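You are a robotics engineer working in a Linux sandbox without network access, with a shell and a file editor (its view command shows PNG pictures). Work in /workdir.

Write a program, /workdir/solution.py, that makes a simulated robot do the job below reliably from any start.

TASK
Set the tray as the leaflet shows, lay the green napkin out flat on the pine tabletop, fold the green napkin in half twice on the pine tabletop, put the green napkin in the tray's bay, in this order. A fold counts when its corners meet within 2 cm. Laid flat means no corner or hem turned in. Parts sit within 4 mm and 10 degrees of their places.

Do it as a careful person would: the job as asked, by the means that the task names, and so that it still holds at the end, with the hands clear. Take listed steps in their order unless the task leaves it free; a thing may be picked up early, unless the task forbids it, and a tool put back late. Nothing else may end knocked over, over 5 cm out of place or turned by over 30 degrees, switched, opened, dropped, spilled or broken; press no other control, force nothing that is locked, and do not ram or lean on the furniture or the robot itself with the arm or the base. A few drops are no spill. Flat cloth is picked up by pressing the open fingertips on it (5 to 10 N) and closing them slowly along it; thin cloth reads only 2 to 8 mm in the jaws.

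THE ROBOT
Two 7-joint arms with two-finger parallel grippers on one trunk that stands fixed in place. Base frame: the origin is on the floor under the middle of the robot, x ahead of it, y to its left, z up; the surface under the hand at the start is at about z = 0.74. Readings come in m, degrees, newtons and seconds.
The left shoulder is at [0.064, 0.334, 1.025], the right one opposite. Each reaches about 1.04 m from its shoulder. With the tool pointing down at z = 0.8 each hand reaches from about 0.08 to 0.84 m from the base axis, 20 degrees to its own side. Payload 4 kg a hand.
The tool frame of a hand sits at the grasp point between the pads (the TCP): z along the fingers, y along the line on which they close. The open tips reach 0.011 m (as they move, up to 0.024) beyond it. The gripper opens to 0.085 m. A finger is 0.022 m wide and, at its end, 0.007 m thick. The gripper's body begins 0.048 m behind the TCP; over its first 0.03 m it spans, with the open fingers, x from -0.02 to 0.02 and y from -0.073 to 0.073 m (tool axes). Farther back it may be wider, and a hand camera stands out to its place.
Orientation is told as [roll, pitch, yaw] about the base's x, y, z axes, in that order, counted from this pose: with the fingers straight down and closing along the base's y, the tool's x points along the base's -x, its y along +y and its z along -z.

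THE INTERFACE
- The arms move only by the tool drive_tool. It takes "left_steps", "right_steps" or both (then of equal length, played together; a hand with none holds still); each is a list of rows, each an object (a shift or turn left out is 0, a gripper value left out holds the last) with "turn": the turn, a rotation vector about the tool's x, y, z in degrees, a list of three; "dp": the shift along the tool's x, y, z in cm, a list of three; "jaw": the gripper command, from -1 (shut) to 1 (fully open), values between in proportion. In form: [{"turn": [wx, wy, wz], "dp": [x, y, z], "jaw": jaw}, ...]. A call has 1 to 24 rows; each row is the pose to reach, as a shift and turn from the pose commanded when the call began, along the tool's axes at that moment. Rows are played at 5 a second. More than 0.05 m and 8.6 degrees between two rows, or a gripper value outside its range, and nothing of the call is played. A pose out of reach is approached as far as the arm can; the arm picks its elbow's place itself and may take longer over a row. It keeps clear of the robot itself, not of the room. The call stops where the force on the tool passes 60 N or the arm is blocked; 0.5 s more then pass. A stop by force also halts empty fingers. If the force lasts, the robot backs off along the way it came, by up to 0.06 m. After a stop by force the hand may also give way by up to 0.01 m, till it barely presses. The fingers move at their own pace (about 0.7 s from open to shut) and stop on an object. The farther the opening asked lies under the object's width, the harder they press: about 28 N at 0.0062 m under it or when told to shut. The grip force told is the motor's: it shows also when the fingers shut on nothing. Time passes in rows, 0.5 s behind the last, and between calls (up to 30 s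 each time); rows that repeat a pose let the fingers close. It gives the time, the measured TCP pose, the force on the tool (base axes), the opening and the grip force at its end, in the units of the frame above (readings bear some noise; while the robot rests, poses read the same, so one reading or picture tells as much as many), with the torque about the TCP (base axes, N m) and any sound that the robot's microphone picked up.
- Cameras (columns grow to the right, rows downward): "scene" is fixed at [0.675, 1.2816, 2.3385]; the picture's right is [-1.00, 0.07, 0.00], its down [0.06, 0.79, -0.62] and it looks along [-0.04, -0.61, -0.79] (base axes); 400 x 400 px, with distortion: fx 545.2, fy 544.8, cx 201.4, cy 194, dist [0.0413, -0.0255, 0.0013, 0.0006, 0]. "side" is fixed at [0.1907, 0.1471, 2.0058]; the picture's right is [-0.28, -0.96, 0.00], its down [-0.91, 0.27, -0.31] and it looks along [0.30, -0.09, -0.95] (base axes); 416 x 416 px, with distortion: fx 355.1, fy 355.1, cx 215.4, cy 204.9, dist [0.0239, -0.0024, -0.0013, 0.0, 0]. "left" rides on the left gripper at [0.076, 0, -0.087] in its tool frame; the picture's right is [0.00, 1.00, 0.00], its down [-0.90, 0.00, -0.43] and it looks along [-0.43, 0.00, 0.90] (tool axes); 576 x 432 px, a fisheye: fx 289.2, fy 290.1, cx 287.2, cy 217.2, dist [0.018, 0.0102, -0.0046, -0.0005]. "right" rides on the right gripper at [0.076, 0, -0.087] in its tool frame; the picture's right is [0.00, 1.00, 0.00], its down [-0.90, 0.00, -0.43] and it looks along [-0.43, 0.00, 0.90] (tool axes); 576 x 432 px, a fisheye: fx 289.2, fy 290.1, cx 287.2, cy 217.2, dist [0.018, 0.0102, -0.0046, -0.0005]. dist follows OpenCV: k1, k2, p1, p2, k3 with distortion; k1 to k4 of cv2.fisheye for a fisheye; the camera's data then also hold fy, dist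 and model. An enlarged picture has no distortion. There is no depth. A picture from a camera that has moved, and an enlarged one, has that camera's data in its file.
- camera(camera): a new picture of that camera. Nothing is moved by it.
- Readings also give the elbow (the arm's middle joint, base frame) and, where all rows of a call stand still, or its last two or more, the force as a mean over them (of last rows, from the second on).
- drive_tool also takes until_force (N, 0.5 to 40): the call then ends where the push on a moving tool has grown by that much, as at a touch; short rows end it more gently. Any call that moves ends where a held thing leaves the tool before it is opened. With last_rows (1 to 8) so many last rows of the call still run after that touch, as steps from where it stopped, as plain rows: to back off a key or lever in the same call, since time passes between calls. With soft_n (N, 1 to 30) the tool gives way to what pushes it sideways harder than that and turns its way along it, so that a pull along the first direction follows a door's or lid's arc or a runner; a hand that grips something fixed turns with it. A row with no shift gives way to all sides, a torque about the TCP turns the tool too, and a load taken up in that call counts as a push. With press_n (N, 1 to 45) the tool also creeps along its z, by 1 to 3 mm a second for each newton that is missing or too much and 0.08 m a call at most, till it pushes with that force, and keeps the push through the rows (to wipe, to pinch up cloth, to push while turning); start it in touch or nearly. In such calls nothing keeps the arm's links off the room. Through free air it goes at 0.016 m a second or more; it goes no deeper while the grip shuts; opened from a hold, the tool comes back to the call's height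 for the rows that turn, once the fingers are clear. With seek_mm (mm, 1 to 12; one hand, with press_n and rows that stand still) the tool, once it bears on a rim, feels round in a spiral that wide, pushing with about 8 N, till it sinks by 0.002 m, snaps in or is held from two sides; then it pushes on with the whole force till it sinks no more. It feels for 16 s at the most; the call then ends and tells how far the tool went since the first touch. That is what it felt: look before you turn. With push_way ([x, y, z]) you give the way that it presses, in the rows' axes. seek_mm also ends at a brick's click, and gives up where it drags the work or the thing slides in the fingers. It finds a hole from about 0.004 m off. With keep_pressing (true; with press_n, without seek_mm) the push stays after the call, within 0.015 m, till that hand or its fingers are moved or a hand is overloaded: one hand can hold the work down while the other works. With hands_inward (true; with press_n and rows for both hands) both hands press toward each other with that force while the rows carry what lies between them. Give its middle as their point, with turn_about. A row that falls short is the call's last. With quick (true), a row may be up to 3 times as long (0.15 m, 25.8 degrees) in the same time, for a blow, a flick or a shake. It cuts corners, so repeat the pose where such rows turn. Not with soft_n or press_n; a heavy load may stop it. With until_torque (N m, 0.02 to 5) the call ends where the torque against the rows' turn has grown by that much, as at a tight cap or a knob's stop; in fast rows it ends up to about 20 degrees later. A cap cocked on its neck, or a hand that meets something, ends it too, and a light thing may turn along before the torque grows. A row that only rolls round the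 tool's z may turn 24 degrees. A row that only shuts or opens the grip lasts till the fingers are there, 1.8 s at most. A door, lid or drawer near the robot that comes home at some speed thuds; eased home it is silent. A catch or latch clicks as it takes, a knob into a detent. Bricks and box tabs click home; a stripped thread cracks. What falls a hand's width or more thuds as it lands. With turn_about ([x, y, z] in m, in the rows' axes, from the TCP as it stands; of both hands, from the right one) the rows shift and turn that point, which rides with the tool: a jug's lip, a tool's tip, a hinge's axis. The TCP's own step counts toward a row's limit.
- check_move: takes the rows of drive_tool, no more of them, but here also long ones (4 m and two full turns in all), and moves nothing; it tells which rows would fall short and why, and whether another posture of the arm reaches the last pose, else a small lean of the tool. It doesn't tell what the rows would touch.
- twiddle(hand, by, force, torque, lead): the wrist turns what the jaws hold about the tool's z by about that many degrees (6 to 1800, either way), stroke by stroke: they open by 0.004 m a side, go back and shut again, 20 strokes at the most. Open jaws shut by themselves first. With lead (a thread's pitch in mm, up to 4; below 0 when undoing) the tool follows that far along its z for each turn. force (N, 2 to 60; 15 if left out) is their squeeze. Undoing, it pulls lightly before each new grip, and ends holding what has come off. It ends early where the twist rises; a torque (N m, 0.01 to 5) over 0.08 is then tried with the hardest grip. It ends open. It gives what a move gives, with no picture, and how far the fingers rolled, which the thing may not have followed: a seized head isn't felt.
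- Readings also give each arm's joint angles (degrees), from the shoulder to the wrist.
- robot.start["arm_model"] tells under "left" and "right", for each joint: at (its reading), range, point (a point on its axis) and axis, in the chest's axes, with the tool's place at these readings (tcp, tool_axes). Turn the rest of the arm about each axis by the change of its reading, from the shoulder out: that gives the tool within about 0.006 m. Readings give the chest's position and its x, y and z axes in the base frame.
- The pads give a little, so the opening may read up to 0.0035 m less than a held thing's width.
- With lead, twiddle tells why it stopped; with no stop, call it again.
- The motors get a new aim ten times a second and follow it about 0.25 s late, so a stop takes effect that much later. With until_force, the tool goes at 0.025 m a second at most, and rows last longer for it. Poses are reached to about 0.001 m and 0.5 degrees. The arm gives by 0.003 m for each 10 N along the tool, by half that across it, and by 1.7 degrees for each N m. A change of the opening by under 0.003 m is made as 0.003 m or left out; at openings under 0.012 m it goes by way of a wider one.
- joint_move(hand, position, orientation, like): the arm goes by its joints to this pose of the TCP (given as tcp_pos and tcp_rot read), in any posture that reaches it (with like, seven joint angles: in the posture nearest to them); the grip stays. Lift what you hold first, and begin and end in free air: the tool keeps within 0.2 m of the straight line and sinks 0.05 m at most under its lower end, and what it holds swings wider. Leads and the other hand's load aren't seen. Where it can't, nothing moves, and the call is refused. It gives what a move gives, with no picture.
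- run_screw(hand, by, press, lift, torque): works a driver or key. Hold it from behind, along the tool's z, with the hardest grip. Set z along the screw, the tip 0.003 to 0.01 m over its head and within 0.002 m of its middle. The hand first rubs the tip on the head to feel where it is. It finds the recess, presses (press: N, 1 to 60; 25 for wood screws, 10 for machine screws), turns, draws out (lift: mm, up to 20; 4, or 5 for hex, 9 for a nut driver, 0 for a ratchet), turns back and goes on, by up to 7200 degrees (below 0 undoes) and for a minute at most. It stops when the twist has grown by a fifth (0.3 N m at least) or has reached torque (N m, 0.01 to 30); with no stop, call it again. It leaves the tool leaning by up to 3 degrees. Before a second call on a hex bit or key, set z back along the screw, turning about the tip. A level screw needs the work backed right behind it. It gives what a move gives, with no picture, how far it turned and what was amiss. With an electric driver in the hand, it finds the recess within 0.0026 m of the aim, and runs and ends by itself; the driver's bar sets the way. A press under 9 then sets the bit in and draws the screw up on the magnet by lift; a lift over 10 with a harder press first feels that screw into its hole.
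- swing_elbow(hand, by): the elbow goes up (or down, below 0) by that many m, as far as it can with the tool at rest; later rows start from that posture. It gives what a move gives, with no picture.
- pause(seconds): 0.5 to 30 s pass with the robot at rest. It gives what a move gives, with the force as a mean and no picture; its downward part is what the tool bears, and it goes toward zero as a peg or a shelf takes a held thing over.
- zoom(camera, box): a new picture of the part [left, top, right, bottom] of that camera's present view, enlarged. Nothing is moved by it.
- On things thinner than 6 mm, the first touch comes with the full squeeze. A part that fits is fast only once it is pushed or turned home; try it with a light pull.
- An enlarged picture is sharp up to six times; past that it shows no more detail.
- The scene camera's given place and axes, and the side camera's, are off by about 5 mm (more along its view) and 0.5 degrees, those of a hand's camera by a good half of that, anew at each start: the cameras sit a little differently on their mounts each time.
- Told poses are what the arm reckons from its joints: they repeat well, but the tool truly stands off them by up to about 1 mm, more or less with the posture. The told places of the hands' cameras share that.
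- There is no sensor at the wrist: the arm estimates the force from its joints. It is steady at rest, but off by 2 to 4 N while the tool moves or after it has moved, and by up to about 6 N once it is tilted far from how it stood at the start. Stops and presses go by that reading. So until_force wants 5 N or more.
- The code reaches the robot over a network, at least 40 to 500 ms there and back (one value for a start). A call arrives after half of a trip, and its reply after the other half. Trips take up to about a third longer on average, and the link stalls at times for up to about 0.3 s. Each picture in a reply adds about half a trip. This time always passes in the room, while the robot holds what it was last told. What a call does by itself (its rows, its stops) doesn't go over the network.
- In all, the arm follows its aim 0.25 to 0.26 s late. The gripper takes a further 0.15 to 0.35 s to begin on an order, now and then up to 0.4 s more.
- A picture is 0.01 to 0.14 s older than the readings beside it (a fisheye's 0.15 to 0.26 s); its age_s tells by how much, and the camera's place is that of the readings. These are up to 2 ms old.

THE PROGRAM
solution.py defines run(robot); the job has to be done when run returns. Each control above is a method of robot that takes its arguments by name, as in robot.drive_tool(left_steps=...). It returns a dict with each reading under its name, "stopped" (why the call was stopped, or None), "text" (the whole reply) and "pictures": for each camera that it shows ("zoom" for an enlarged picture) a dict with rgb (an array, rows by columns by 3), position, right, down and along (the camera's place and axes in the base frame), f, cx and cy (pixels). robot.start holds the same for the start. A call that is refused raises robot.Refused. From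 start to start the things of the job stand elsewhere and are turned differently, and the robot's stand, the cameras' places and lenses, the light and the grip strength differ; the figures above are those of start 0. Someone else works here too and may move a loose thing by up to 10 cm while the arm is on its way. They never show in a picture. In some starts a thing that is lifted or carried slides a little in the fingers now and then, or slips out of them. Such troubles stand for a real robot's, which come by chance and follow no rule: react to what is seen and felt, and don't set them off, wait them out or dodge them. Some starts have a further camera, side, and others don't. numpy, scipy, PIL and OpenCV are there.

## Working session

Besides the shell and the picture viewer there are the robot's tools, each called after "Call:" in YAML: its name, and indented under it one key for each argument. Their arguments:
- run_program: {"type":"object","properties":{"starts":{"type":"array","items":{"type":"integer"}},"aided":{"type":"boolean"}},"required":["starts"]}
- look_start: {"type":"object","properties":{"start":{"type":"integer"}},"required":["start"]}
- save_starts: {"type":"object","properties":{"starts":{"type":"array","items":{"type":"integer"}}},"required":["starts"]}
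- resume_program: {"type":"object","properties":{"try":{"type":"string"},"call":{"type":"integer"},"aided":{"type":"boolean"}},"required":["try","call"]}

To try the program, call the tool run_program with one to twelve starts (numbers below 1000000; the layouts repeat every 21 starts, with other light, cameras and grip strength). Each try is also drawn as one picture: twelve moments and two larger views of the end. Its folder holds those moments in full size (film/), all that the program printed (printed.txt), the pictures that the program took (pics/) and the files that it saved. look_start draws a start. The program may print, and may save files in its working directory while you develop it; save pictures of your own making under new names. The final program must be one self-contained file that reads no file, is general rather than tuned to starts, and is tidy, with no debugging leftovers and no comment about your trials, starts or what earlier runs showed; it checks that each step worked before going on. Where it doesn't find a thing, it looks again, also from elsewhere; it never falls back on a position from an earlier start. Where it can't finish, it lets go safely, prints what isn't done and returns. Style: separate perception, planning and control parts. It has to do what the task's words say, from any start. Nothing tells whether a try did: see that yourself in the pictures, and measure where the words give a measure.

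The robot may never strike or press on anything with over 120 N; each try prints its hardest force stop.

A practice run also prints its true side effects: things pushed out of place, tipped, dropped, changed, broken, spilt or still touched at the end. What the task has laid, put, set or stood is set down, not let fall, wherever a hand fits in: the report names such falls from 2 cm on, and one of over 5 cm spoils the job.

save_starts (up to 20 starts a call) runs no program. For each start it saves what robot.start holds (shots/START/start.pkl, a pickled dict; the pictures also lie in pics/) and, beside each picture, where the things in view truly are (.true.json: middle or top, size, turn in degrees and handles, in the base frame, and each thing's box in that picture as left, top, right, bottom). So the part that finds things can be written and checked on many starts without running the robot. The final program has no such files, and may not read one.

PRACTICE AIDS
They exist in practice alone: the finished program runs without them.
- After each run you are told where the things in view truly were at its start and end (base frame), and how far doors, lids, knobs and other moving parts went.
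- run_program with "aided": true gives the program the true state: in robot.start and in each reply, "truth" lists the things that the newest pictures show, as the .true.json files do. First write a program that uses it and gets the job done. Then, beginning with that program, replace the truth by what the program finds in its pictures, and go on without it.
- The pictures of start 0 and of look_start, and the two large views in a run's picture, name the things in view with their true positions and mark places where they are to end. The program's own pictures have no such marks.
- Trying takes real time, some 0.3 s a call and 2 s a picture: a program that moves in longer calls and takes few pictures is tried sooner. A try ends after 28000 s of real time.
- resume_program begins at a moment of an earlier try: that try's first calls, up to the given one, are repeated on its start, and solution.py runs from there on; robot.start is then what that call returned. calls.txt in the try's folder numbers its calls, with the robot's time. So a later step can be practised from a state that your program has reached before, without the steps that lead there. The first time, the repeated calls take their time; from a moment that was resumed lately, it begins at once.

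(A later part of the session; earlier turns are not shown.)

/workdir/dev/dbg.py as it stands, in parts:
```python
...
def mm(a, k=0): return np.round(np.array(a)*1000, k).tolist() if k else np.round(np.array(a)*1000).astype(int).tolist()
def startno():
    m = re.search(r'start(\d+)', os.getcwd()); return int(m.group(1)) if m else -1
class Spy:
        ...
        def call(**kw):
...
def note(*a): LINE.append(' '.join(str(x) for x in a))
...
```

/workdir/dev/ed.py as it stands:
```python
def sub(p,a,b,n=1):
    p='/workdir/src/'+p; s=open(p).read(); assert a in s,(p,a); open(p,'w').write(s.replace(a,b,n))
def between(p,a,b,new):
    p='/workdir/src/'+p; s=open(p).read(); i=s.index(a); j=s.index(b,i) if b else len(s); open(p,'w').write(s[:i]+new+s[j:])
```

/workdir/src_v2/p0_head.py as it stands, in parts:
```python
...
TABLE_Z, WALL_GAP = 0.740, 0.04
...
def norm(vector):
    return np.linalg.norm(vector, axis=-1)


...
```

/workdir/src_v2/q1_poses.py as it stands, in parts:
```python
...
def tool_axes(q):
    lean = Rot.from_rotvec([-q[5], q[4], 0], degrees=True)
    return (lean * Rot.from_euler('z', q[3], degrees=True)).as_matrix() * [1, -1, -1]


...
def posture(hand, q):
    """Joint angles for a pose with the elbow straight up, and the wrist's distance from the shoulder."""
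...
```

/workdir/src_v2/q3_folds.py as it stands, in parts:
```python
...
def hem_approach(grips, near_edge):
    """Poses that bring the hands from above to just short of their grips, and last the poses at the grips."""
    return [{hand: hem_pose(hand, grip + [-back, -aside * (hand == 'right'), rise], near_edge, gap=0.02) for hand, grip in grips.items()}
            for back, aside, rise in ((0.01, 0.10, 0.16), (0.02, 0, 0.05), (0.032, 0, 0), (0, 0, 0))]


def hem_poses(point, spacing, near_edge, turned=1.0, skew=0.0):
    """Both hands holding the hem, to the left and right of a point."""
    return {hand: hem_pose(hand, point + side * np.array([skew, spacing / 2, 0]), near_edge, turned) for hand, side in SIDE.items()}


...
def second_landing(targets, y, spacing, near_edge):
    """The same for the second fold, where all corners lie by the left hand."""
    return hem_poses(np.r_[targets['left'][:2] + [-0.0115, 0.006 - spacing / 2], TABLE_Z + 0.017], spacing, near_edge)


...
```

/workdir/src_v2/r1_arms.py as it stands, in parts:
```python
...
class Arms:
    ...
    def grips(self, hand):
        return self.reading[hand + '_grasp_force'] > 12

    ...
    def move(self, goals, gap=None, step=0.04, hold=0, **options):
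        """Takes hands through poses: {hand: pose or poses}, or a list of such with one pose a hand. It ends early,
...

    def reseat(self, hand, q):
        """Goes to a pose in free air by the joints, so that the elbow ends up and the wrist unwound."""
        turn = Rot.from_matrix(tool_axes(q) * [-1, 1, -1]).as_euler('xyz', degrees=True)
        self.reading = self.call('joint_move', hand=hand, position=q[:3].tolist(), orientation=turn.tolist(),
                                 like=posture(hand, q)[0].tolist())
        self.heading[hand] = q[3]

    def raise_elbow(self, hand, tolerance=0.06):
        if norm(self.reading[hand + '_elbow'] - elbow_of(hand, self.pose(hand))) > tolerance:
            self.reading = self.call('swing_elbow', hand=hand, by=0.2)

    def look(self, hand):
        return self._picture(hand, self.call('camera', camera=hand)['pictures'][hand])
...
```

```bash
cd /workdir; cat dev/cl.py dev/notray.py dev/errs.py dev/dbg.py dev/sum.sh dev/build.sh
```

```text
# ---- cloth harness ----
def tnap():
    o = SPY.things('green napkin'); return np.array(o[0]['own_corners']) if o else None
def spread(C): return mm(max(norm(a-b) for a in C for b in C))
def peek(s, tag):
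    old = SPY.tag; SPY.tag = tag; s.arms.look('left'); SPY.tag = old; return tnap()
def _surv(s, r, b, *a):
    h = s.sheet; C = tnap(); O = np.array([s.edge, 0, NAPKIN_Z])
    note('| S', mm([h.frame.x-s.edge, h.frame.y]), round(h.frame.yaw, 1), mm(2*h.half), 'rag', mm(h.ragged()), 'ov', mm([s.edge-h.corner(-1, k)[0] for k in (1, -1)]))
hook(NapkinJob, 'survey', _surv, tag='survey')
hook(NapkinJob, 'take_hem', lambda s, r, b, *a: note('hem', mm([s.arms.gap(h) for h in HANDS], 1), '' if r else 'MISS'), tag='hem')
def _far(s, r, b, hand, guess, ahead, leeway):
    C = tnap()
    if r is None: note('NOCORNER')
    else: note('cnr', mm(r[0]-s.edge), *[str(mm((r-c)[:2])).replace(' ', '') for c in (C if C is not None else []) if norm(c-r) < 0.03 and (C[:, 1].max()-C[:, 1].min() > 0.2)])
hook(NapkinJob, 'close_look', _far, tag=lambda s, h, g, a, l: 'near' if a > 0 else 'hem')
for nm in ('lay_flat', 'first_fold', 'second_fold', 'put_in_bay'):
    def _aft(s, r, b, nm=nm):
        C = tnap()
        if C is not None:
            if nm == 'first_fold': note('ERR1', mm(C[3]-C[0]), mm(C[2]-C[1]))
            if nm == 'second_fold': note('ERR2', spread(C), mm((C-C.mean(0))[:, :2]))
            if nm == 'put_in_bay': note('END', spread(C), mm((C-C.mean(0))[:, :2]), mm(s.bench.tray.local(s.sheet.middle)-BAY_CENTRE), mm(2*s.sheet.half), SPY.things('green napkin')[0].get('top_z'))
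        note('t%d' % SPY.last['time'], 'n%d' % SPY.n); flush()
    hook(NapkinJob, nm, _aft, lambda s, nm=nm: note(nm, 'k%d' % (SPY.k+1)), tag=nm)
for nm in ('lay_flat', 'first_fold', 'second_fold', 'put_in_bay'):
    hook(NapkinJob, nm, None, lambda s, nm=nm: dump(s.bench, step=nm, sheet=s.sheet and ((s.sheet.frame.x, s.sheet.frame.y, s.sheet.frame.yaw), s.sheet.half, s.sheet.outline)))
hook(NapkinJob, 'release', None, lambda s, g: note('J', *np.round(SPY.last['right_joint angles']).astype(int)[[2, 4, 5]]))
_fl = first_landing
def first_landing(targets, y, spacing, near_edge):
    note('FL dy', mm((targets['left'][1]+targets['right'][1])/2-y, 1), 'sk', mm((targets['left']-targets['right'])[0]/2, 1), 'dw', mm((targets['left']-targets['right'])[1]-spacing, 1)); return _fl(targets, y, spacing, near_edge)
TrayJob.run = lambda s: s.bench.filled.extend(LEAFLET_STEPS)
import glob,re,sys,numpy as np
A=[];B=[];E=[]
for g in sys.argv[1:]:
  for d in sorted(glob.glob('/workdir/runs/'+g+'_*')):
    t=open(d+'/log.txt').read()
    m1=re.search(r'ERR1 (\[.*?\]) (\[.*?\])',t); m2=re.search(r'ERR2 (\d+) (\[\[.*?\]\])',t); m3=re.search(r'END (\d+) (\[\[.*?\]\])',t)
    if not m1: continue
    row=[d.split('/')[-1].replace('_start',' '),'L%d'%(int(d.split('start')[1])%21),eval(m1[1])[:2],eval(m1[2])[:2]]; E.append(row[2]+row[3])
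    for m,L in((m2,A),(m3,B)):
        if m: C=np.array(eval(m[2]))[:,:2]; C=(C-C[2])[[1,0,3]]; L.append(C); row+=['|',m[1],*C.tolist()]
    print(' '.join(str(x).replace(', ',',') for x in row))
f=lambda a: str(np.round(a,1).tolist()).replace(', ',',')
for n,L in(('E1',E),('F2 C1,C0,C3',A),('END',B)):
    if L: print(n,f(np.mean(L,0)),'sd',f(np.std(L,0)))

# ---------------- development harness ----------------
import pickle, os, re, traceback, time
np.set_printoptions(precision=4, suppress=True, linewidth=200, legacy='1.25')
LOG = open('log.txt', 'a')
def log(*a): LOG.write(' '.join(str(x) for x in a)+'\n'); LOG.flush()
def mm(a, k=0): return np.round(np.array(a)*1000, k).tolist() if k else np.round(np.array(a)*1000).astype(int).tolist()
def startno():
    m = re.search(r'start(\d+)', os.getcwd()); return int(m.group(1)) if m else -1
class Spy:
    def __init__(s, robot): s.r = robot; s.tag = ''; s.truth = robot.start.get('truth', []); s.start = robot.start; s.Refused = robot.Refused; s.last = robot.start; s.f = open('rec.pk', 'wb'); s.n = 0; s.k = -1; s.arms = None; s.ymin = 0
    def __getattr__(s, name):
        def call(**kw):
            s.n += 1
            try: r = getattr(s.r, name)(**kw)
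            except s.Refused as e: log('  REFUSED', s.n, s.tag, name, str(e)[:150]); raise
            if name in ('camera', 'zoom'):
                s.truth = r.get('truth', []); pic = dict(next(iter(r['pictures'].values()))); pic['rgb'] = cv2.imencode('.png', pic['rgb'])[1]; s.k += 1
                pickle.dump(dict(tag=s.tag, cam=kw['camera'], pic=pic, truth=s.truth, n=s.n, st={k: v for k, v in s.last.items() if k not in ('pictures', 'truth')},
                                 mount={h: (c.mount.copy(), c.table_tint) for h, c in s.arms.camera.items()}), s.f); s.f.flush()
            else:
                s.last = r
                if r.get('stopped') and not kw.get('until_force') and not kw.get('press_n'): log('  stop', s.n, s.tag, r['stopped'][:70], *([np.round(r[h+'_joint angles']) for h in HANDS]+[r[h+'_elbow'] for h in HANDS]+[r[h+'_tcp_pos'] for h in HANDS] if 'held' not in r['stopped'] else []))
                s.ymin = min(s.ymin, r['right_elbow'][1])
                if name == 'swing_elbow': note('E%d' % (1000*norm(r[kw['hand']+'_elbow']-elbow_of(kw['hand'], s.arms.pose(kw['hand'])))))
            return r
        return call
    def things(s, name): return [o for o in s.truth if o['name'] == name]
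def short(k): return k.name.split()[-2][:4]+k.name.split()[-1][:3]
def hook(cls, name, after=None, before=None, tag=None):
    f = getattr(cls, name)
    def g(self, *a, **k):
        old = SPY.tag
        if tag: SPY.tag = tag(self, *a) if callable(tag) else tag
        b = before(self, *a) if before else None
        r = f(self, *a, **k)
        if after:
            try: after(self, r, b, *a)
            except Exception: log('hook', name, traceback.format_exc()[-200:])
        SPY.tag = old
        return r
    setattr(cls, name, g)
def tdiff(part):
    os_ = SPY.things(part.kind.name)
    if not os_: return None
    o = min(os_, key=lambda o: norm(np.array(o['centre'][:2])-part.foot[:2]))
    return mm(part.middle-o['centre'] if part.toppled else part.foot-np.r_[o['centre'][:2], o['foot_top_z'][0]])+([round(wrap(part.yaw-o['yaw']-90))] if part.kind is CARD or part.kind.grooves else [])+(['tilt', o['tilt']] if o['tilt'] > 2 else [])
LINE = []
def note(*a): LINE.append(' '.join(str(x) for x in a))
def flush(): log(*LINE); LINE.clear()
tj = lambda t: (lambda s, *a: t+' '+short(s.place.kind))
hook(Bench, 'get_bearings', lambda s, r, b: log('start', startno(), 'tray', mm([s.tray.x, s.tray.y]), round(s.tray.yaw, 1), 'leaf', mm(s.tray.local([s.leaflet.x, s.leaflet.y])), 'edges', mm([s.near_edge-s.tray.x, s.right_edge-s.tray.y]), *[mm(c.mount) for c in s.arms.camera.values()]), tag='cal')
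hook(Bench, 'search', lambda s, r, b: SPY.k > b and note('search%d' % (SPY.k-b), ','.join(short(p.kind)[:5]+'%d' % (p.support*10) for p in s.loose)), lambda s: SPY.k, tag='search')
hook(Bench, 'check_tray', lambda s, r, b, p: note('T', mm(s.tray.point((.13, 0), 0)-b.point((.13, 0), 0), 1)[:2], round(s.tray.yaw, 1)) if r else note('NOTRAY'), lambda s, p: s.tray)
hook(TrayJob, 'fill', lambda s, r, b: (note('OK' if r else 'FAIL', 't%d' % SPY.last['time'], 'n%d' % SPY.n), flush()), lambda s: note(short(s.place.kind), 'k%d' % (SPY.k+1)))
hook(TrayJob, 'sight', lambda s, r, b, k: note('look', round(r.support, 2), *(['LYING az%d t%d' % (r.yaw, r.tilt)] if r.toppled else []), tdiff(r)), tag=tj('look'))
hook(TrayJob, 'approach', lambda s, r, b, p: note('g%d/%d/%d' % (s.grasp.heading, s.grasp.pitch, s.grasp.turn), 'top%.1f' % top_signs(r, p) if p.toppled else '' if fit_standing(r, p, .005).support > .55 else 'MOVED'), tag=tj('pre'))
_ps = plan_stand
hook(TrayJob, 'transport', lambda s, r, b, g: abs(s.grasp.pitch)+20 < norm(g[4:]) and note('stand h%d' % g[3], np.round(SPY.last['right_joint angles']).astype(int).tolist(), mm(s.arms.pose('right')[:3]-g[:3])), tag=tj('carry'))
hook(TrayJob, 'fetch', None, lambda s, p: note('FETCH'))
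hook(TrayJob, 'pick', lambda s, r, b, p: note('gap', s.arms.gap('right'), '' if r else 'MISS '+s.arms.stopped()[:60]), tag=tj('pick'))
hook(TrayJob, 'aim', lambda s, r, b, l: note('aim', mm(s.carried().foot-b.foot, 1)[:2], round(s.carried().yaw-b.yaw, 1), round(s.held.support, 2), tdiff(s.carried())), lambda s, l: s.carried(), tag=tj('aim'))
hook(TrayJob, 'touch', lambda s, r, b, *a: note('z%.1f' % (1000*(s.carried().foot[2]-s.place.floor))))
hook(TrayJob, 'verify', lambda s, r, b: note('set', tdiff(s.place.part(s.bench.tray))), tag=tj('set'))
_fs = fit_seated
def fit_seated(picture, place, tray):
    p, ok = _fs(picture, place, tray); note('seen', round(p.support, 2), mm(p.foot-place.part(tray).foot)[:2], round(wrap(p.yaw-tray.yaw))); return p, ok
_ai = Arms.__init__
def _init(self, robot): _ai(self, robot); SPY.arms = self
Arms.__init__ = _init
_run = run
def print(*a): flush(); log('PRINT', *a)
def run(robot):
    global SPY
    SPY = Spy(robot)
    try: _run(SPY)
    except Exception: flush(); log(traceback.format_exc()[-600:])
    log('end t', SPY.last['time'], 'cpu', round(time.process_time()), 'elbow y', SPY.ymin)
def _lost(s):
    if s.held is None: return
    old = SPY.tag; SPY.tag = 'lost'; k = s.place.kind; b = s.carried().foot; O = [s.bench.tray.x, s.bench.tray.y, TABLE_Z]
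    T = [o for o in SPY.r.camera(camera='scene').get('truth', []) if o['name'] == k.name]; SPY.n += 1; SPY.tag = old
    note('LOST at', mm(b-O), 'gap', s.arms.gap('right'), [(mm(np.array(o['centre'])-O), o['tilt']) for o in T])
hook(TrayJob, 'recover', None, _lost, tag=tj('lost'))
_lr = low_route
def low_route(start, goal, outline, held, solids, edges):
    t = time.process_time(); w = _lr(start, goal, outline, held, solids, edges); z = np.array([in_room(held, q).foot[2] for q in w])-TABLE_Z
    note('h%d/%d/%d' % (z[0]*1000, z.mean()*1000, z.max()*1000)); return w
_T = Trouble.__init__
def _ti(s, *a): note('TROUBLE', *a); _T(s, *a)
Trouble.__init__ = _ti
def dump(bench, **k):
    a = bench.arms; kinds = lambda p: (p.kind.name, p.foot, p.axes, p.support)
    fr = lambda f: f and (f.x, f.y, f.yaw)
    pickle.dump(dict(frames=[fr(f) for f in (bench.tray, bench.leaflet, bench.card_block)], edges=(bench.near_edge, bench.right_edge), loose=[kinds(p) for p in bench.loose], filled=len(bench.filled),
                     cams={h: (c.mount, c.table_tint) for h, c in a.camera.items()}, heading=a.heading, **k), open('state_%d.pk' % SPY.n, 'wb'))
hook(TrayJob, 'fill', None, lambda s: dump(s.bench))
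#!/bin/bash
# sum.sh NNN : short summary of a batch
cd /workdir; for d in runs/$1_*; do f=$d/log.txt
echo "${d#runs/} L$(( ${d##*start} % 21 )) ok$(grep -c ' OK t' $f) $(grep -ho 'ERR1 [^t]*' $f | sed 's/, /,/g')$(grep -ho 'ERR2 [0-9]*' $f) $(grep -ho 'END [0-9]*' $f) S$(grep -o '| S' $f | wc -l) $(grep -h '^end' $f | cut -d' ' -f3)"
grep -h -o -E "^[a-z]+ k[0-9]+.*(MOVED|MISS|LOST).*|NOCORNER|NOTRAY|PRINT.*|.*Error.*|REFUSED.*|stop .*" $f | grep -v 'held thing left the tool; the comm$' | grep -v 'held thing left the tool; the comman$' | sed -E 's/ (search|look) .* g-?[0-9]+\// g../; s/, /,/g' | cut -c1-${2:-170} | sed 's/^/     /'
done
#!/bin/bash
# build.sh [dev files to append]; no args = final program
cd /workdir; cat src/p*.py src/q*.py src/r*.py "$@" > solution.py; python -m pyflakes solution.py 2>/dev/null; python -c "import ast;ast.parse(open('solution.py').read())"; wc -l solution.py
```

```bash
cd /workdir; python dev/errs.py 043 040 039 038 2>&1 | tail -45; grep -h 'first_fold' runs/043_*/log.txt | cut -c1-420 | head -12
```

```text
043 2104 L4 [-9,10] [6,0] | 16 [1,-6] [1,10] [3,-1] | 15 [6,2] [-9,0] [2,2]
043 2110 L10 [-5,-3] [-1,-16] | 20 [-16,1] [4,5] [-8,-4] | 20 [4,-13] [0,6] [5,-7]
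043 2111 L11 [-3,-5] [8,-9] | 17 [-9,-8] [-8,4] [-16,-5] | 20 [13,-4] [5,-4] [14,-14]
043 2114 L14 [-5,0] [1,-7] | 13 [-7,-1] [0,10] [-7,-1] | 13 [3,-5] [-4,0] [6,-8]
043 2115 L15 [-4,4] [1,-4] | 14 [-5,-1] [-8,10] [-8,-2] | 13 [4,-4] [0,-8] [7,-12]
043 2116 L16 [-5,-1] [4,-10] | 16 [-9,-3] [5,4] [-3,-6] | 14 [7,-6] [1,7] [9,-2]
043 2117 L17 [-1,-4] [-2,-15] | 17 [-15,2] [2,6] [-8,0] | 17 [3,-13] [1,4] [6,-10]
043 2118 L18 [-3,-3] [6,-7] | 13 [-7,-6] [3,4] [-9,-2] | 13 [4,-7] [-2,1] [1,-13]
043 2119 L19 [-1,1] [4,-4] | 11 [-6,-4] [-5,3] [-9,-4] | 12 [11,-1] [4,-5] [5,-11]
043 2120 L20 [-3,8] [6,-3] | 10 [-6,-5] [-7,5] [-6,-1] | 10 [10,-2] [5,-5] [8,-4]
043 2128 L7 [4,13] [2,-6] | 18 [-6,-3] [-18,2] [-12,5] | 19 [14,0] [12,-14] [8,-13]
Traceback (most recent call last):
  File "/workdir/dev/errs.py", line 5, in <module>
    t=open(d+'/log.txt').read()
      ~~~~^^^^^^^^^^^^^^
FileNotFoundError: [Errno 2] No such file or directory: '/workdir/runs/039_start1011/log.txt'
first_fold k62 | S [170, 346] -1.5 [348, 349] rag 13 ov [11, 12] cnr -11 [1,2] cnr -9 [0,1] hem [2.1, 1.8]  cnr 243 [1,0] cnr 250 [4,-2] FL dy -4.0 sk -4.8 dw -3.9 J -21 -30 28 | S [162, 345] 0.5 [177, 352] rag 7 ov [-72, -73] ERR1 [-9, 10, 0] [6, 0, -2] t516 n284
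first_fold k50 | S [169, 287] -0.5 [344, 347] rag 11 ov [11, 10] TROUBLE joint_move was refused: it found no way there; nothing moved
first_fold k52 | S [170, 404] -0.8 [349, 348] rag 12 ov [12, 9] | S [169, 404] -1.2 [349, 348] rag 12 ov [12, 11] cnr -11 [0,3] cnr -8 [-1,2] hem [1.5, 1.5]  cnr 241 [2,-3] cnr 247 [5,0] FL dy -15.9 sk -5.0 dw -10.1 J -12 -47 25 E37 | S [159, 396] 0.8 [175, 354] rag 9 ov [-69, -73] ERR1 [-5, -3, -1] [-1, -16, -1] t545 n266
first_fold k53 | S [171, 296] -1.5 [349, 347] rag 13 ov [10, 12] cnr -10 [0,5] cnr -9 [-1,2] hem [1.7, 1.7]  cnr 241 [0,-2] cnr 259 [5,1] FL dy -11.2 sk -9.6 dw -10.4 J -28 -16 34 | S [165, 292] 1.0 [179, 353] rag 9 ov [-71, -78] ERR1 [-3, -5, -1] [8, -9, -2] t499 n251
first_fold k57 | S [169, 299] -0.5 [345, 347] rag 12 ov [11, 10] cnr -11 [2,0] cnr -7 [-1,2] hem [1.5, 1.5]  cnr 242 [2,1] cnr 257 [4,-1] FL dy -1.8 sk -9.2 dw -2.3 J -27 -17 34 E58 | S [163, 299] 1.0 [175, 353] rag 8 ov [-71, -77] ERR1 [-5, 0, 0] [1, -7, -2] t486 n259
first_fold k56 | S [172, 349] -1.2 [348, 348] rag 11 ov [8, 9] | S [168, 348] -2.0 [350, 350] rag 14 ov [12, 15] cnr -12 [1,2] cnr -13 [-2,0] hem [1.7, 1.7]  cnr 246 [1,-1] cnr 252 [5,1] FL dy -9.3 sk -2.3 dw -9.0 J -21 -30 28 | S [163, 343] 0.0 [176, 351] rag 8 ov [-74, -75] ERR1 [-4, 4, 0] [1, -4, -1] t509 n268
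first_fold k54 | S [172, 350] -1.2 [348, 348] rag 13 ov [9, 9] | S [168, 349] -2.0 [348, 347] rag 12 ov [11, 14] cnr -11 [0,1] cnr -14 [-3,1] hem [1.7, 1.7]  cnr 240 [0,-1] cnr 246 [4,1] FL dy -12.0 sk -1.1 dw -6.1 J -24 -36 18 | S [158, 342] 0.8 [176, 352] rag 9 ov [-67, -69] ERR1 [-5, -1, -1] [4, -10, -2] t507 n267
first_fold k55 | S [168, 340] -1.8 [349, 350] rag 13 ov [12, 14] cnr -11 [0,1] cnr -13 [-3,-1] hem [1.6, 1.6]  cnr 244 [1,-3] cnr 241 [4,0] FL dy -14.0 sk 2.3 dw -10.2 J -25 -27 24 | S [157, 333] -0.5 [175, 354] rag 8 ov [-71, -66] ERR1 [-1, -4, 0] [-2, -15, -1] t509 n257
first_fold k51 | S [171, 336] -0.5 [346, 348] rag 11 ov [10, 11] cnr -8 [1,4] cnr -7 [-2,3] hem [1.7, 1.2]  cnr 249 [-1,0] cnr 265 [5,3] FL dy -8.3 sk -8.5 dw -10.6 J -28 -10 46 | S [170, 332] 0.8 [177, 352] rag 8 ov [-79, -82] ERR1 [-3, -3, -1] [6, -7, -1] t499 n251
first_fold k56 | S [171, 346] -3.0 [352, 352] rag 16 ov [10, 15] cnr -11 [0,4] cnr -13 [-2,3] hem [2.0, 2.4]  cnr 249 [-1,-2] cnr 262 [7,3] FL dy -11.5 sk -5.5 dw -12.2 J -20 -31 29 | S [170, 342] 1.0 [175, 352] rag 9 ov [-79, -85] ERR1 [-1, 1, 0] [4, -4, -2] t525 n263
first_fold k51 | S [169, 340] -0.5 [349, 348] rag 12 ov [14, 9] | S [169, 339] -0.8 [349, 349] rag 12 ov [13, 10] cnr -11 [2,3] cnr -9 [-1,1] hem [1.7, 1.7]  cnr 245 [-1,2] cnr 252 [4,-1] FL dy -4.9 sk -4.7 dw -5.7 J -23 -26 28 | S [165, 338] -0.8 [175, 353] rag 8 ov [-80, -73] ERR1 [-3, 8, -1] [6, -3, -2] t502 n253
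first_fold k60 | S [164, 349] -1.0 [332, 345] rag 18 ov [12, 13] NOCORNER cnr -13 [1,6] hem [40.4, 40.0] MISS lay_flat k63 | S [165, 349] -1.0 [332, 344] rag 18 ov [11, 12] | S [208, 352] -0.5 [334, 342] rag 22 ov [-30, -29] t556 n291
```

```bash
cd /workdir; cat dev/mock.py | head -80; cat dev/t60.py; cat dev/t48.py; cat dev/ed.py; ls runs | cut -d_ -f1 | uniq -c | tail -14
```

```text
import sys, glob, pickle, os, inspect
os.chdir('/tmp')
src=''.join(open(f).read() for f in sorted(glob.glob('/workdir/src/[pqr]*.py')))+''.join(open('/workdir/dev/'+f).read() for f in sys.argv[1:])
open('/tmp/sol.py','w').write(src); exec(compile(src,'/tmp/sol.py','exec'))
class Mock:
    class Refused(Exception): pass
    def __init__(s): s.start=pickle.load(open(sorted(glob.glob('/workdir/shots/*/start.pkl'))[0],'rb')); s.r=dict(s.start,stopped=None); s.start['stopped']=None
    def set(s,h,p,A):
        s.r=dict(s.r); s.r[h+'_tcp_pos']=list(p); s.r[h+'_tcp_rot']=list(Rot.from_matrix(A*[-1,1,-1]).as_euler('xyz',degrees=True))
    def drive_tool(s,**k):
        for h in HANDS:
            rows=k.get(h+'_steps')
            if not rows: continue
            assert len(rows)<=24
            A=Rot.from_euler('xyz',s.r[h+'_tcp_rot'],degrees=True).as_matrix()*[-1,1,-1]; pp,rr=np.zeros(3),Rot.identity()
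            for row in rows:
                p,r=np.array(row['dp'])/100,Rot.from_rotvec(row['turn'],degrees=True)
                assert norm(p-pp)<.05 and np.degrees((rr.inv()*r).magnitude())<8.6,(p-pp,np.degrees((rr.inv()*r).magnitude())); pp,rr=p,r
            s.set(h,s.r[h+'_tcp_pos']+A@pp,A@rr.as_matrix())
            if 'jaw' in rows[-1]: g=(rows[-1]['jaw']+1)/2*.085; s.r[h+'_finger_gap']=max(g,.002); s.r[h+'_grasp_force']=28 if g==0 else 0
        s.r['time']+=.5+.2*len(rows or k['left_steps']); return s.r
    def joint_move(s,hand,position,orientation,like): s.set(hand,position,Rot.from_euler('xyz',orientation,degrees=True).as_matrix()*[-1,1,-1]); return s.r
    def swing_elbow(s,**k): return s.r
    def camera(s,camera): return dict(s.r,pictures={camera:s.start['pictures'][camera]})
def fake(picture,centre,half,ne,yaw=0):
    L=inspect.currentframe().f_back.f_locals; size=L.get('size',QUARTERED if half>.1 else np.array([.02,.02])); f=Frame(*centre[:2],0)
    if half<.1: f=Frame(centre[0]-.01*L["ahead"],centre[1]-.01*SIDE[L["hand"]],0)
    if not FIRST: FIRST.append(1); f=Frame(centre[0],centre[1]-.05,20)
    c=box(size/2,[0])[:,:2]; o=np.vstack([np.linspace(a,b,300) for a,b in zip(c,np.roll(c,1,0))])
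    return Sheet(f,size/2,f.point(o,0)[:,:2])
find_napkin=fake
def gb(s):
    s.tray=Frame(TX,TY,0); s.leaflet=Frame(TX+.2,TY-.09,0); s.near_edge=TX-.225; s.right_edge=TY-.43
    for h in HANDS: s.arms.reseat(h,REST[h])
Bench.get_bearings=gb; Bench.check_tray=lambda s,p:True
if os.path.exists('/tmp/log.txt'): open('/tmp/log.txt','w')
for TX,TY in ((.495,-.22),(.645,-.02),(.595,-.07)):
    FIRST=[]; run(Mock())
sys.stdout.write(open('/tmp/log.txt').read().replace('\0','')[-2500:])
from lib import *
import glob
def C(r):
    o=[t for t in r['truth'] if t['name']=='green napkin']; return np.array(o[0]['own_corners']) if o else None
for d in sorted(glob.glob('/workdir/runs/043_*'))+sorted(glob.glob('/workdir/runs/035_*')):
    R=recs(d.split('/')[-1]); i=[k for k,r in enumerate(R) if r['tag']=='near']
    if len(i)<2: continue
    i=i[0]; c=C(R[i-1]); c0=C([r for r in R if r['tag']=='survey'][0])
    def shape(c):
        u=(c[3]+c[2]-c[0]-c[1])[:2]/2; v=(c[0]+c[3]-c[1]-c[2])[:2]/2
        return '%5.1f'%(1000*u@v/norm(v)), mm([norm(c[0]-c[1]),norm(c[3]-c[2]),norm(c[0]-c[3]),norm(c[1]-c[2])])
    m=C(R[i]); L,Rr=[np.array(R[i]['st'][h+'_tcp_pos']) for h in HANDS]; e=C(R[i+2])
    k=((e[2]-e[1])[0]-(e[3]-e[0])[0])/2; y=((e[2]-e[1])[1]+(e[3]-e[0])[1])/2
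    mdy=(m[2]+m[3]-m[0]-m[1])[1]/2; msk=((m[3]-m[2])[0]-(m[0]-m[1])[0])/2
    print(d[-4:],'pre',*shape(c),'| mid C0-L',mm(m[0]-L),'C1-R',mm(m[1]-Rr),'dy %.0f sk %.0f'%(mdy*1e3,msk*1e3),mm([norm(m[0]-m[1]),norm(m[3]-m[2])]),'| k %.1f e %.1f I %.1f'%(k*1e3,y*1e3,(k-y)*1e3),mm([norm(e[0]-e[1]),norm(e[3]-e[2])]))
from lib import *
ims=[];lab=[]
for a in sys.argv[2:]:
    d,ks=a.split(':'); R=recs(d if '_' in d else sys.argv[1]+'_start'+d)
    for k in ks.split(','):
        r=R[int(k)]; ims.append(rs(bgr(r['pic']['rgb']),260)); lab.append('%s:%s %s'%(d[-3:],k,r['tag'][:4]))
show(ims,6,lab)
def sub(p,a,b,n=1):
    p='/workdir/src/'+p; s=open(p).read(); assert a in s,(p,a); open(p,'w').write(s.replace(a,b,n))
def between(p,a,b,new):
    p='/workdir/src/'+p; s=open(p).read(); i=s.index(a); j=s.index(b,i) if b else len(s); open(p,'w').write(s[:i]+new+s[j:])
     12 030
      3 031
      5 032
     12 033
     12 034
     12 035
      6 036
      6 037
      1 038
      1 039
      8 040
      6 041
     10 042
     12 043
```

```bash
cd /workdir/dev; python t60.py 2>&1 | sed 's/, /,/g' | cut -c1-190
```

```text
2104 pre  -6.0 [353,354,349,346] | mid C0-L [-1,0,-6] C1-R [0,-2,-10] dy -2 sk -2 [350,354] | k 7.5 e 5.0 I 2.5 [344,354]
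2110 pre  -6.4 [353,354,348,346] | mid C0-L [0,-2,-12] C1-R [0,7,-7] dy -17 sk -2 [340,353] | k 2.0 e -9.5 I 11.5 [340,353]
2111 pre  -6.0 [352,354,347,347] | mid C0-L [-1,-1,-12] C1-R [-1,-3,-14] dy -8 sk -6 [350,353] | k 5.5 e -7.0 I 12.5 [349,353]
2114 pre  -6.9 [353,352,349,346] | mid C0-L [0,0,-11] C1-R [0,-4,-13] dy 2 sk -6 [348,353] | k 3.0 e -3.5 I 6.5 [346,353]
2115 pre  -5.9 [354,354,346,348] | mid C0-L [0,0,-9] C1-R [0,0,-8] dy -8 sk -1 [350,354] | k 2.5 e 0.0 I 2.5 [344,352]
2116 pre  -6.5 [352,353,348,346] | mid C0-L [0,0,-9] C1-R [0,6,-4] dy -14 sk -1 [339,354] | k 4.5 e -5.5 I 10.0 [345,354]
2117 pre  -6.0 [353,353,347,347] | mid C0-L [0,1,-12] C1-R [0,9,-2] dy -17 sk 2 [344,354] | k -0.5 e -9.5 I 9.0 [342,353]
2118 pre  -6.9 [354,353,348,347] | mid C0-L [0,0,-12] C1-R [0,-5,-15] dy -7 sk -5 [353,353] | k 4.5 e -5.0 I 9.5 [349,353]
2119 pre  -6.5 [354,353,349,351] | mid C0-L [0,-1,-12] C1-R [0,-5,-8] dy -7 sk -3 [352,353] | k 2.5 e -1.5 I 4.0 [347,352]
2120 pre  -6.4 [354,353,348,348] | mid C0-L [0,-3,-7] C1-R [0,-2,-14] dy -3 sk 1 [350,354] | k 4.5 e 2.5 I 2.0 [343,354]
2128 pre   9.4 [328,354,347,341] | mid C0-L [0,-7,-3] C1-R [-1,-6,-10] dy 13 sk -1 [323,353] | k -1.0 e 3.5 I -4.5 [333,352]
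t231 pre  -6.5 [351,353,350,347] | mid C0-L [1,0,-12] C1-R [1,-3,-14] dy -4 sk -6 [350,353] | k 8.5 e -2.0 I 10.5 [347,352]
t232 pre  -6.5 [353,351,348,347] | mid C0-L [0,3,-12] C1-R [1,-3,-11] dy -6 sk -3 [349,352] | k 4.5 e -3.5 I 8.0 [346,351]
Traceback (most recent call last):
  File "/workdir/dev/t60.py",line 12,in <module>
    m=C(R[i]); L,Rr=[np.array(R[i]['st'][h+'_tcp_pos']) for h in HANDS]; e=C(R[i+2])
                                                                             ~^^^^^
IndexError: list index out of range
```

```bash
cd /workdir/dev; cat > e70.py <<'EOF'
from ed import *
sub('q3_folds.py','''    """Poses that bring the hands from above to just short of their grips, and last the poses at the grips."""
''','''    """Poses that bring the hands from above to just short of their grips, and last the poses at the grips."""
    wider = max(0, 0.21 - norm(grips['left'] - grips['right']))
''')
sub('q3_folds.py','((0.01, 0.10, 0.16),','((0.01, wider, 0.16),')
sub('q3_folds.py','[-0.0115, 0.006 - spacing / 2]','[-0.0100, 0.003 - spacing / 2]')
between('r1_arms.py','    def reseat','    def raise_elbow','''    def reseat(self, hand, q):
        """Goes to a pose in free air by the joints, so that the elbow ends up and the wrist unwound; failing that, in a line."""
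        turn = Rot.from_matrix(tool_axes(q) * [-1, 1, -1]).as_euler('xyz', degrees=True)
        try:
            self.reading = self.call('joint_move', hand=hand, position=q[:3].tolist(), orientation=turn.tolist(),
                                     like=posture(hand, q)[0].tolist())
            self.heading[hand] = q[3]
        except Trouble:
            self.move({hand: q}, hold=1)
            self.raise_elbow(hand)

''')
EOF
python e70.py
cat > x2.py <<'EOF'

def first_landing(targets, y, spacing, near_edge):
    middle, skew = (targets['left'] + targets['right']) / 2, (targets['left'] - targets['right'])[0] / 2
    k = startno() % 4; a, b = [(0.004, 0.005), (-0.006, 0.005), (0.004, -0.002), (-0.006, -0.002)][k]
    note('FL dy', mm(middle[1]-y, 1), 'sk', mm(skew, 1), 'cy', mm(middle[1]-y+a, 1), 'cs', mm(skew+b, 1))
    return hem_poses(np.array([middle[0] - 0.0145, middle[1] + a, TABLE_Z + 0.013]), spacing, near_edge, skew=skew + b)
EOF
cd ..; python dev/mock.py dbg.py cl.py notray.py x2.py | tail -5 | cut -c1-250; dev/build.sh dev/dbg.py dev/cl.py dev/notray.py dev/x2.py
```

```text
lay_flat k0 E116 | S [190, 240] 20 [350, 350] rag 0 ov [34, -85] E290 | S [210, 350] 0 [350, 350] rag 0 ov [-35, -35] t16 n17
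first_fold k2 E233 | S [161, 350] 0 [350, 350] rag 0 ov [14, 14] cnr -14 cnr -14 hem [2.0, 2.0]  cnr 245 cnr 245 FL dy 0.0 sk 0.0 cy -6.0 cs -2.0 J 53 -20 76 E389 | S [160, 350] 0 [175, 350] rag 0 ov [-73, -73] t55 n47
second_fold k8 E228 | S [210, 373] 0 [350, 175] rag 0 ov [-35, -35] E171 | S [158, 373] 0 [350, 175] rag 0 ov [17, 17] cnr -17 hem [2.0, 2.0]  cnr 245 J 53 -20 76 E351 | S [160, 373] 0 [175, 175] rag 0 ov [-73, -73] t102 n79
put_in_bay k13 E196 | S [150, 373] 0 [175, 175] rag 0 ov [-62, -62] E159 | S [70, 373] 0 [175, 175] rag 0 ov [17, 17] cnr -17 hem [2.0, 2.0]  J 53 -20 76 t157 n117
end t 157.90000000000003 cpu 5 elbow y -0.249
2104 solution.py
```

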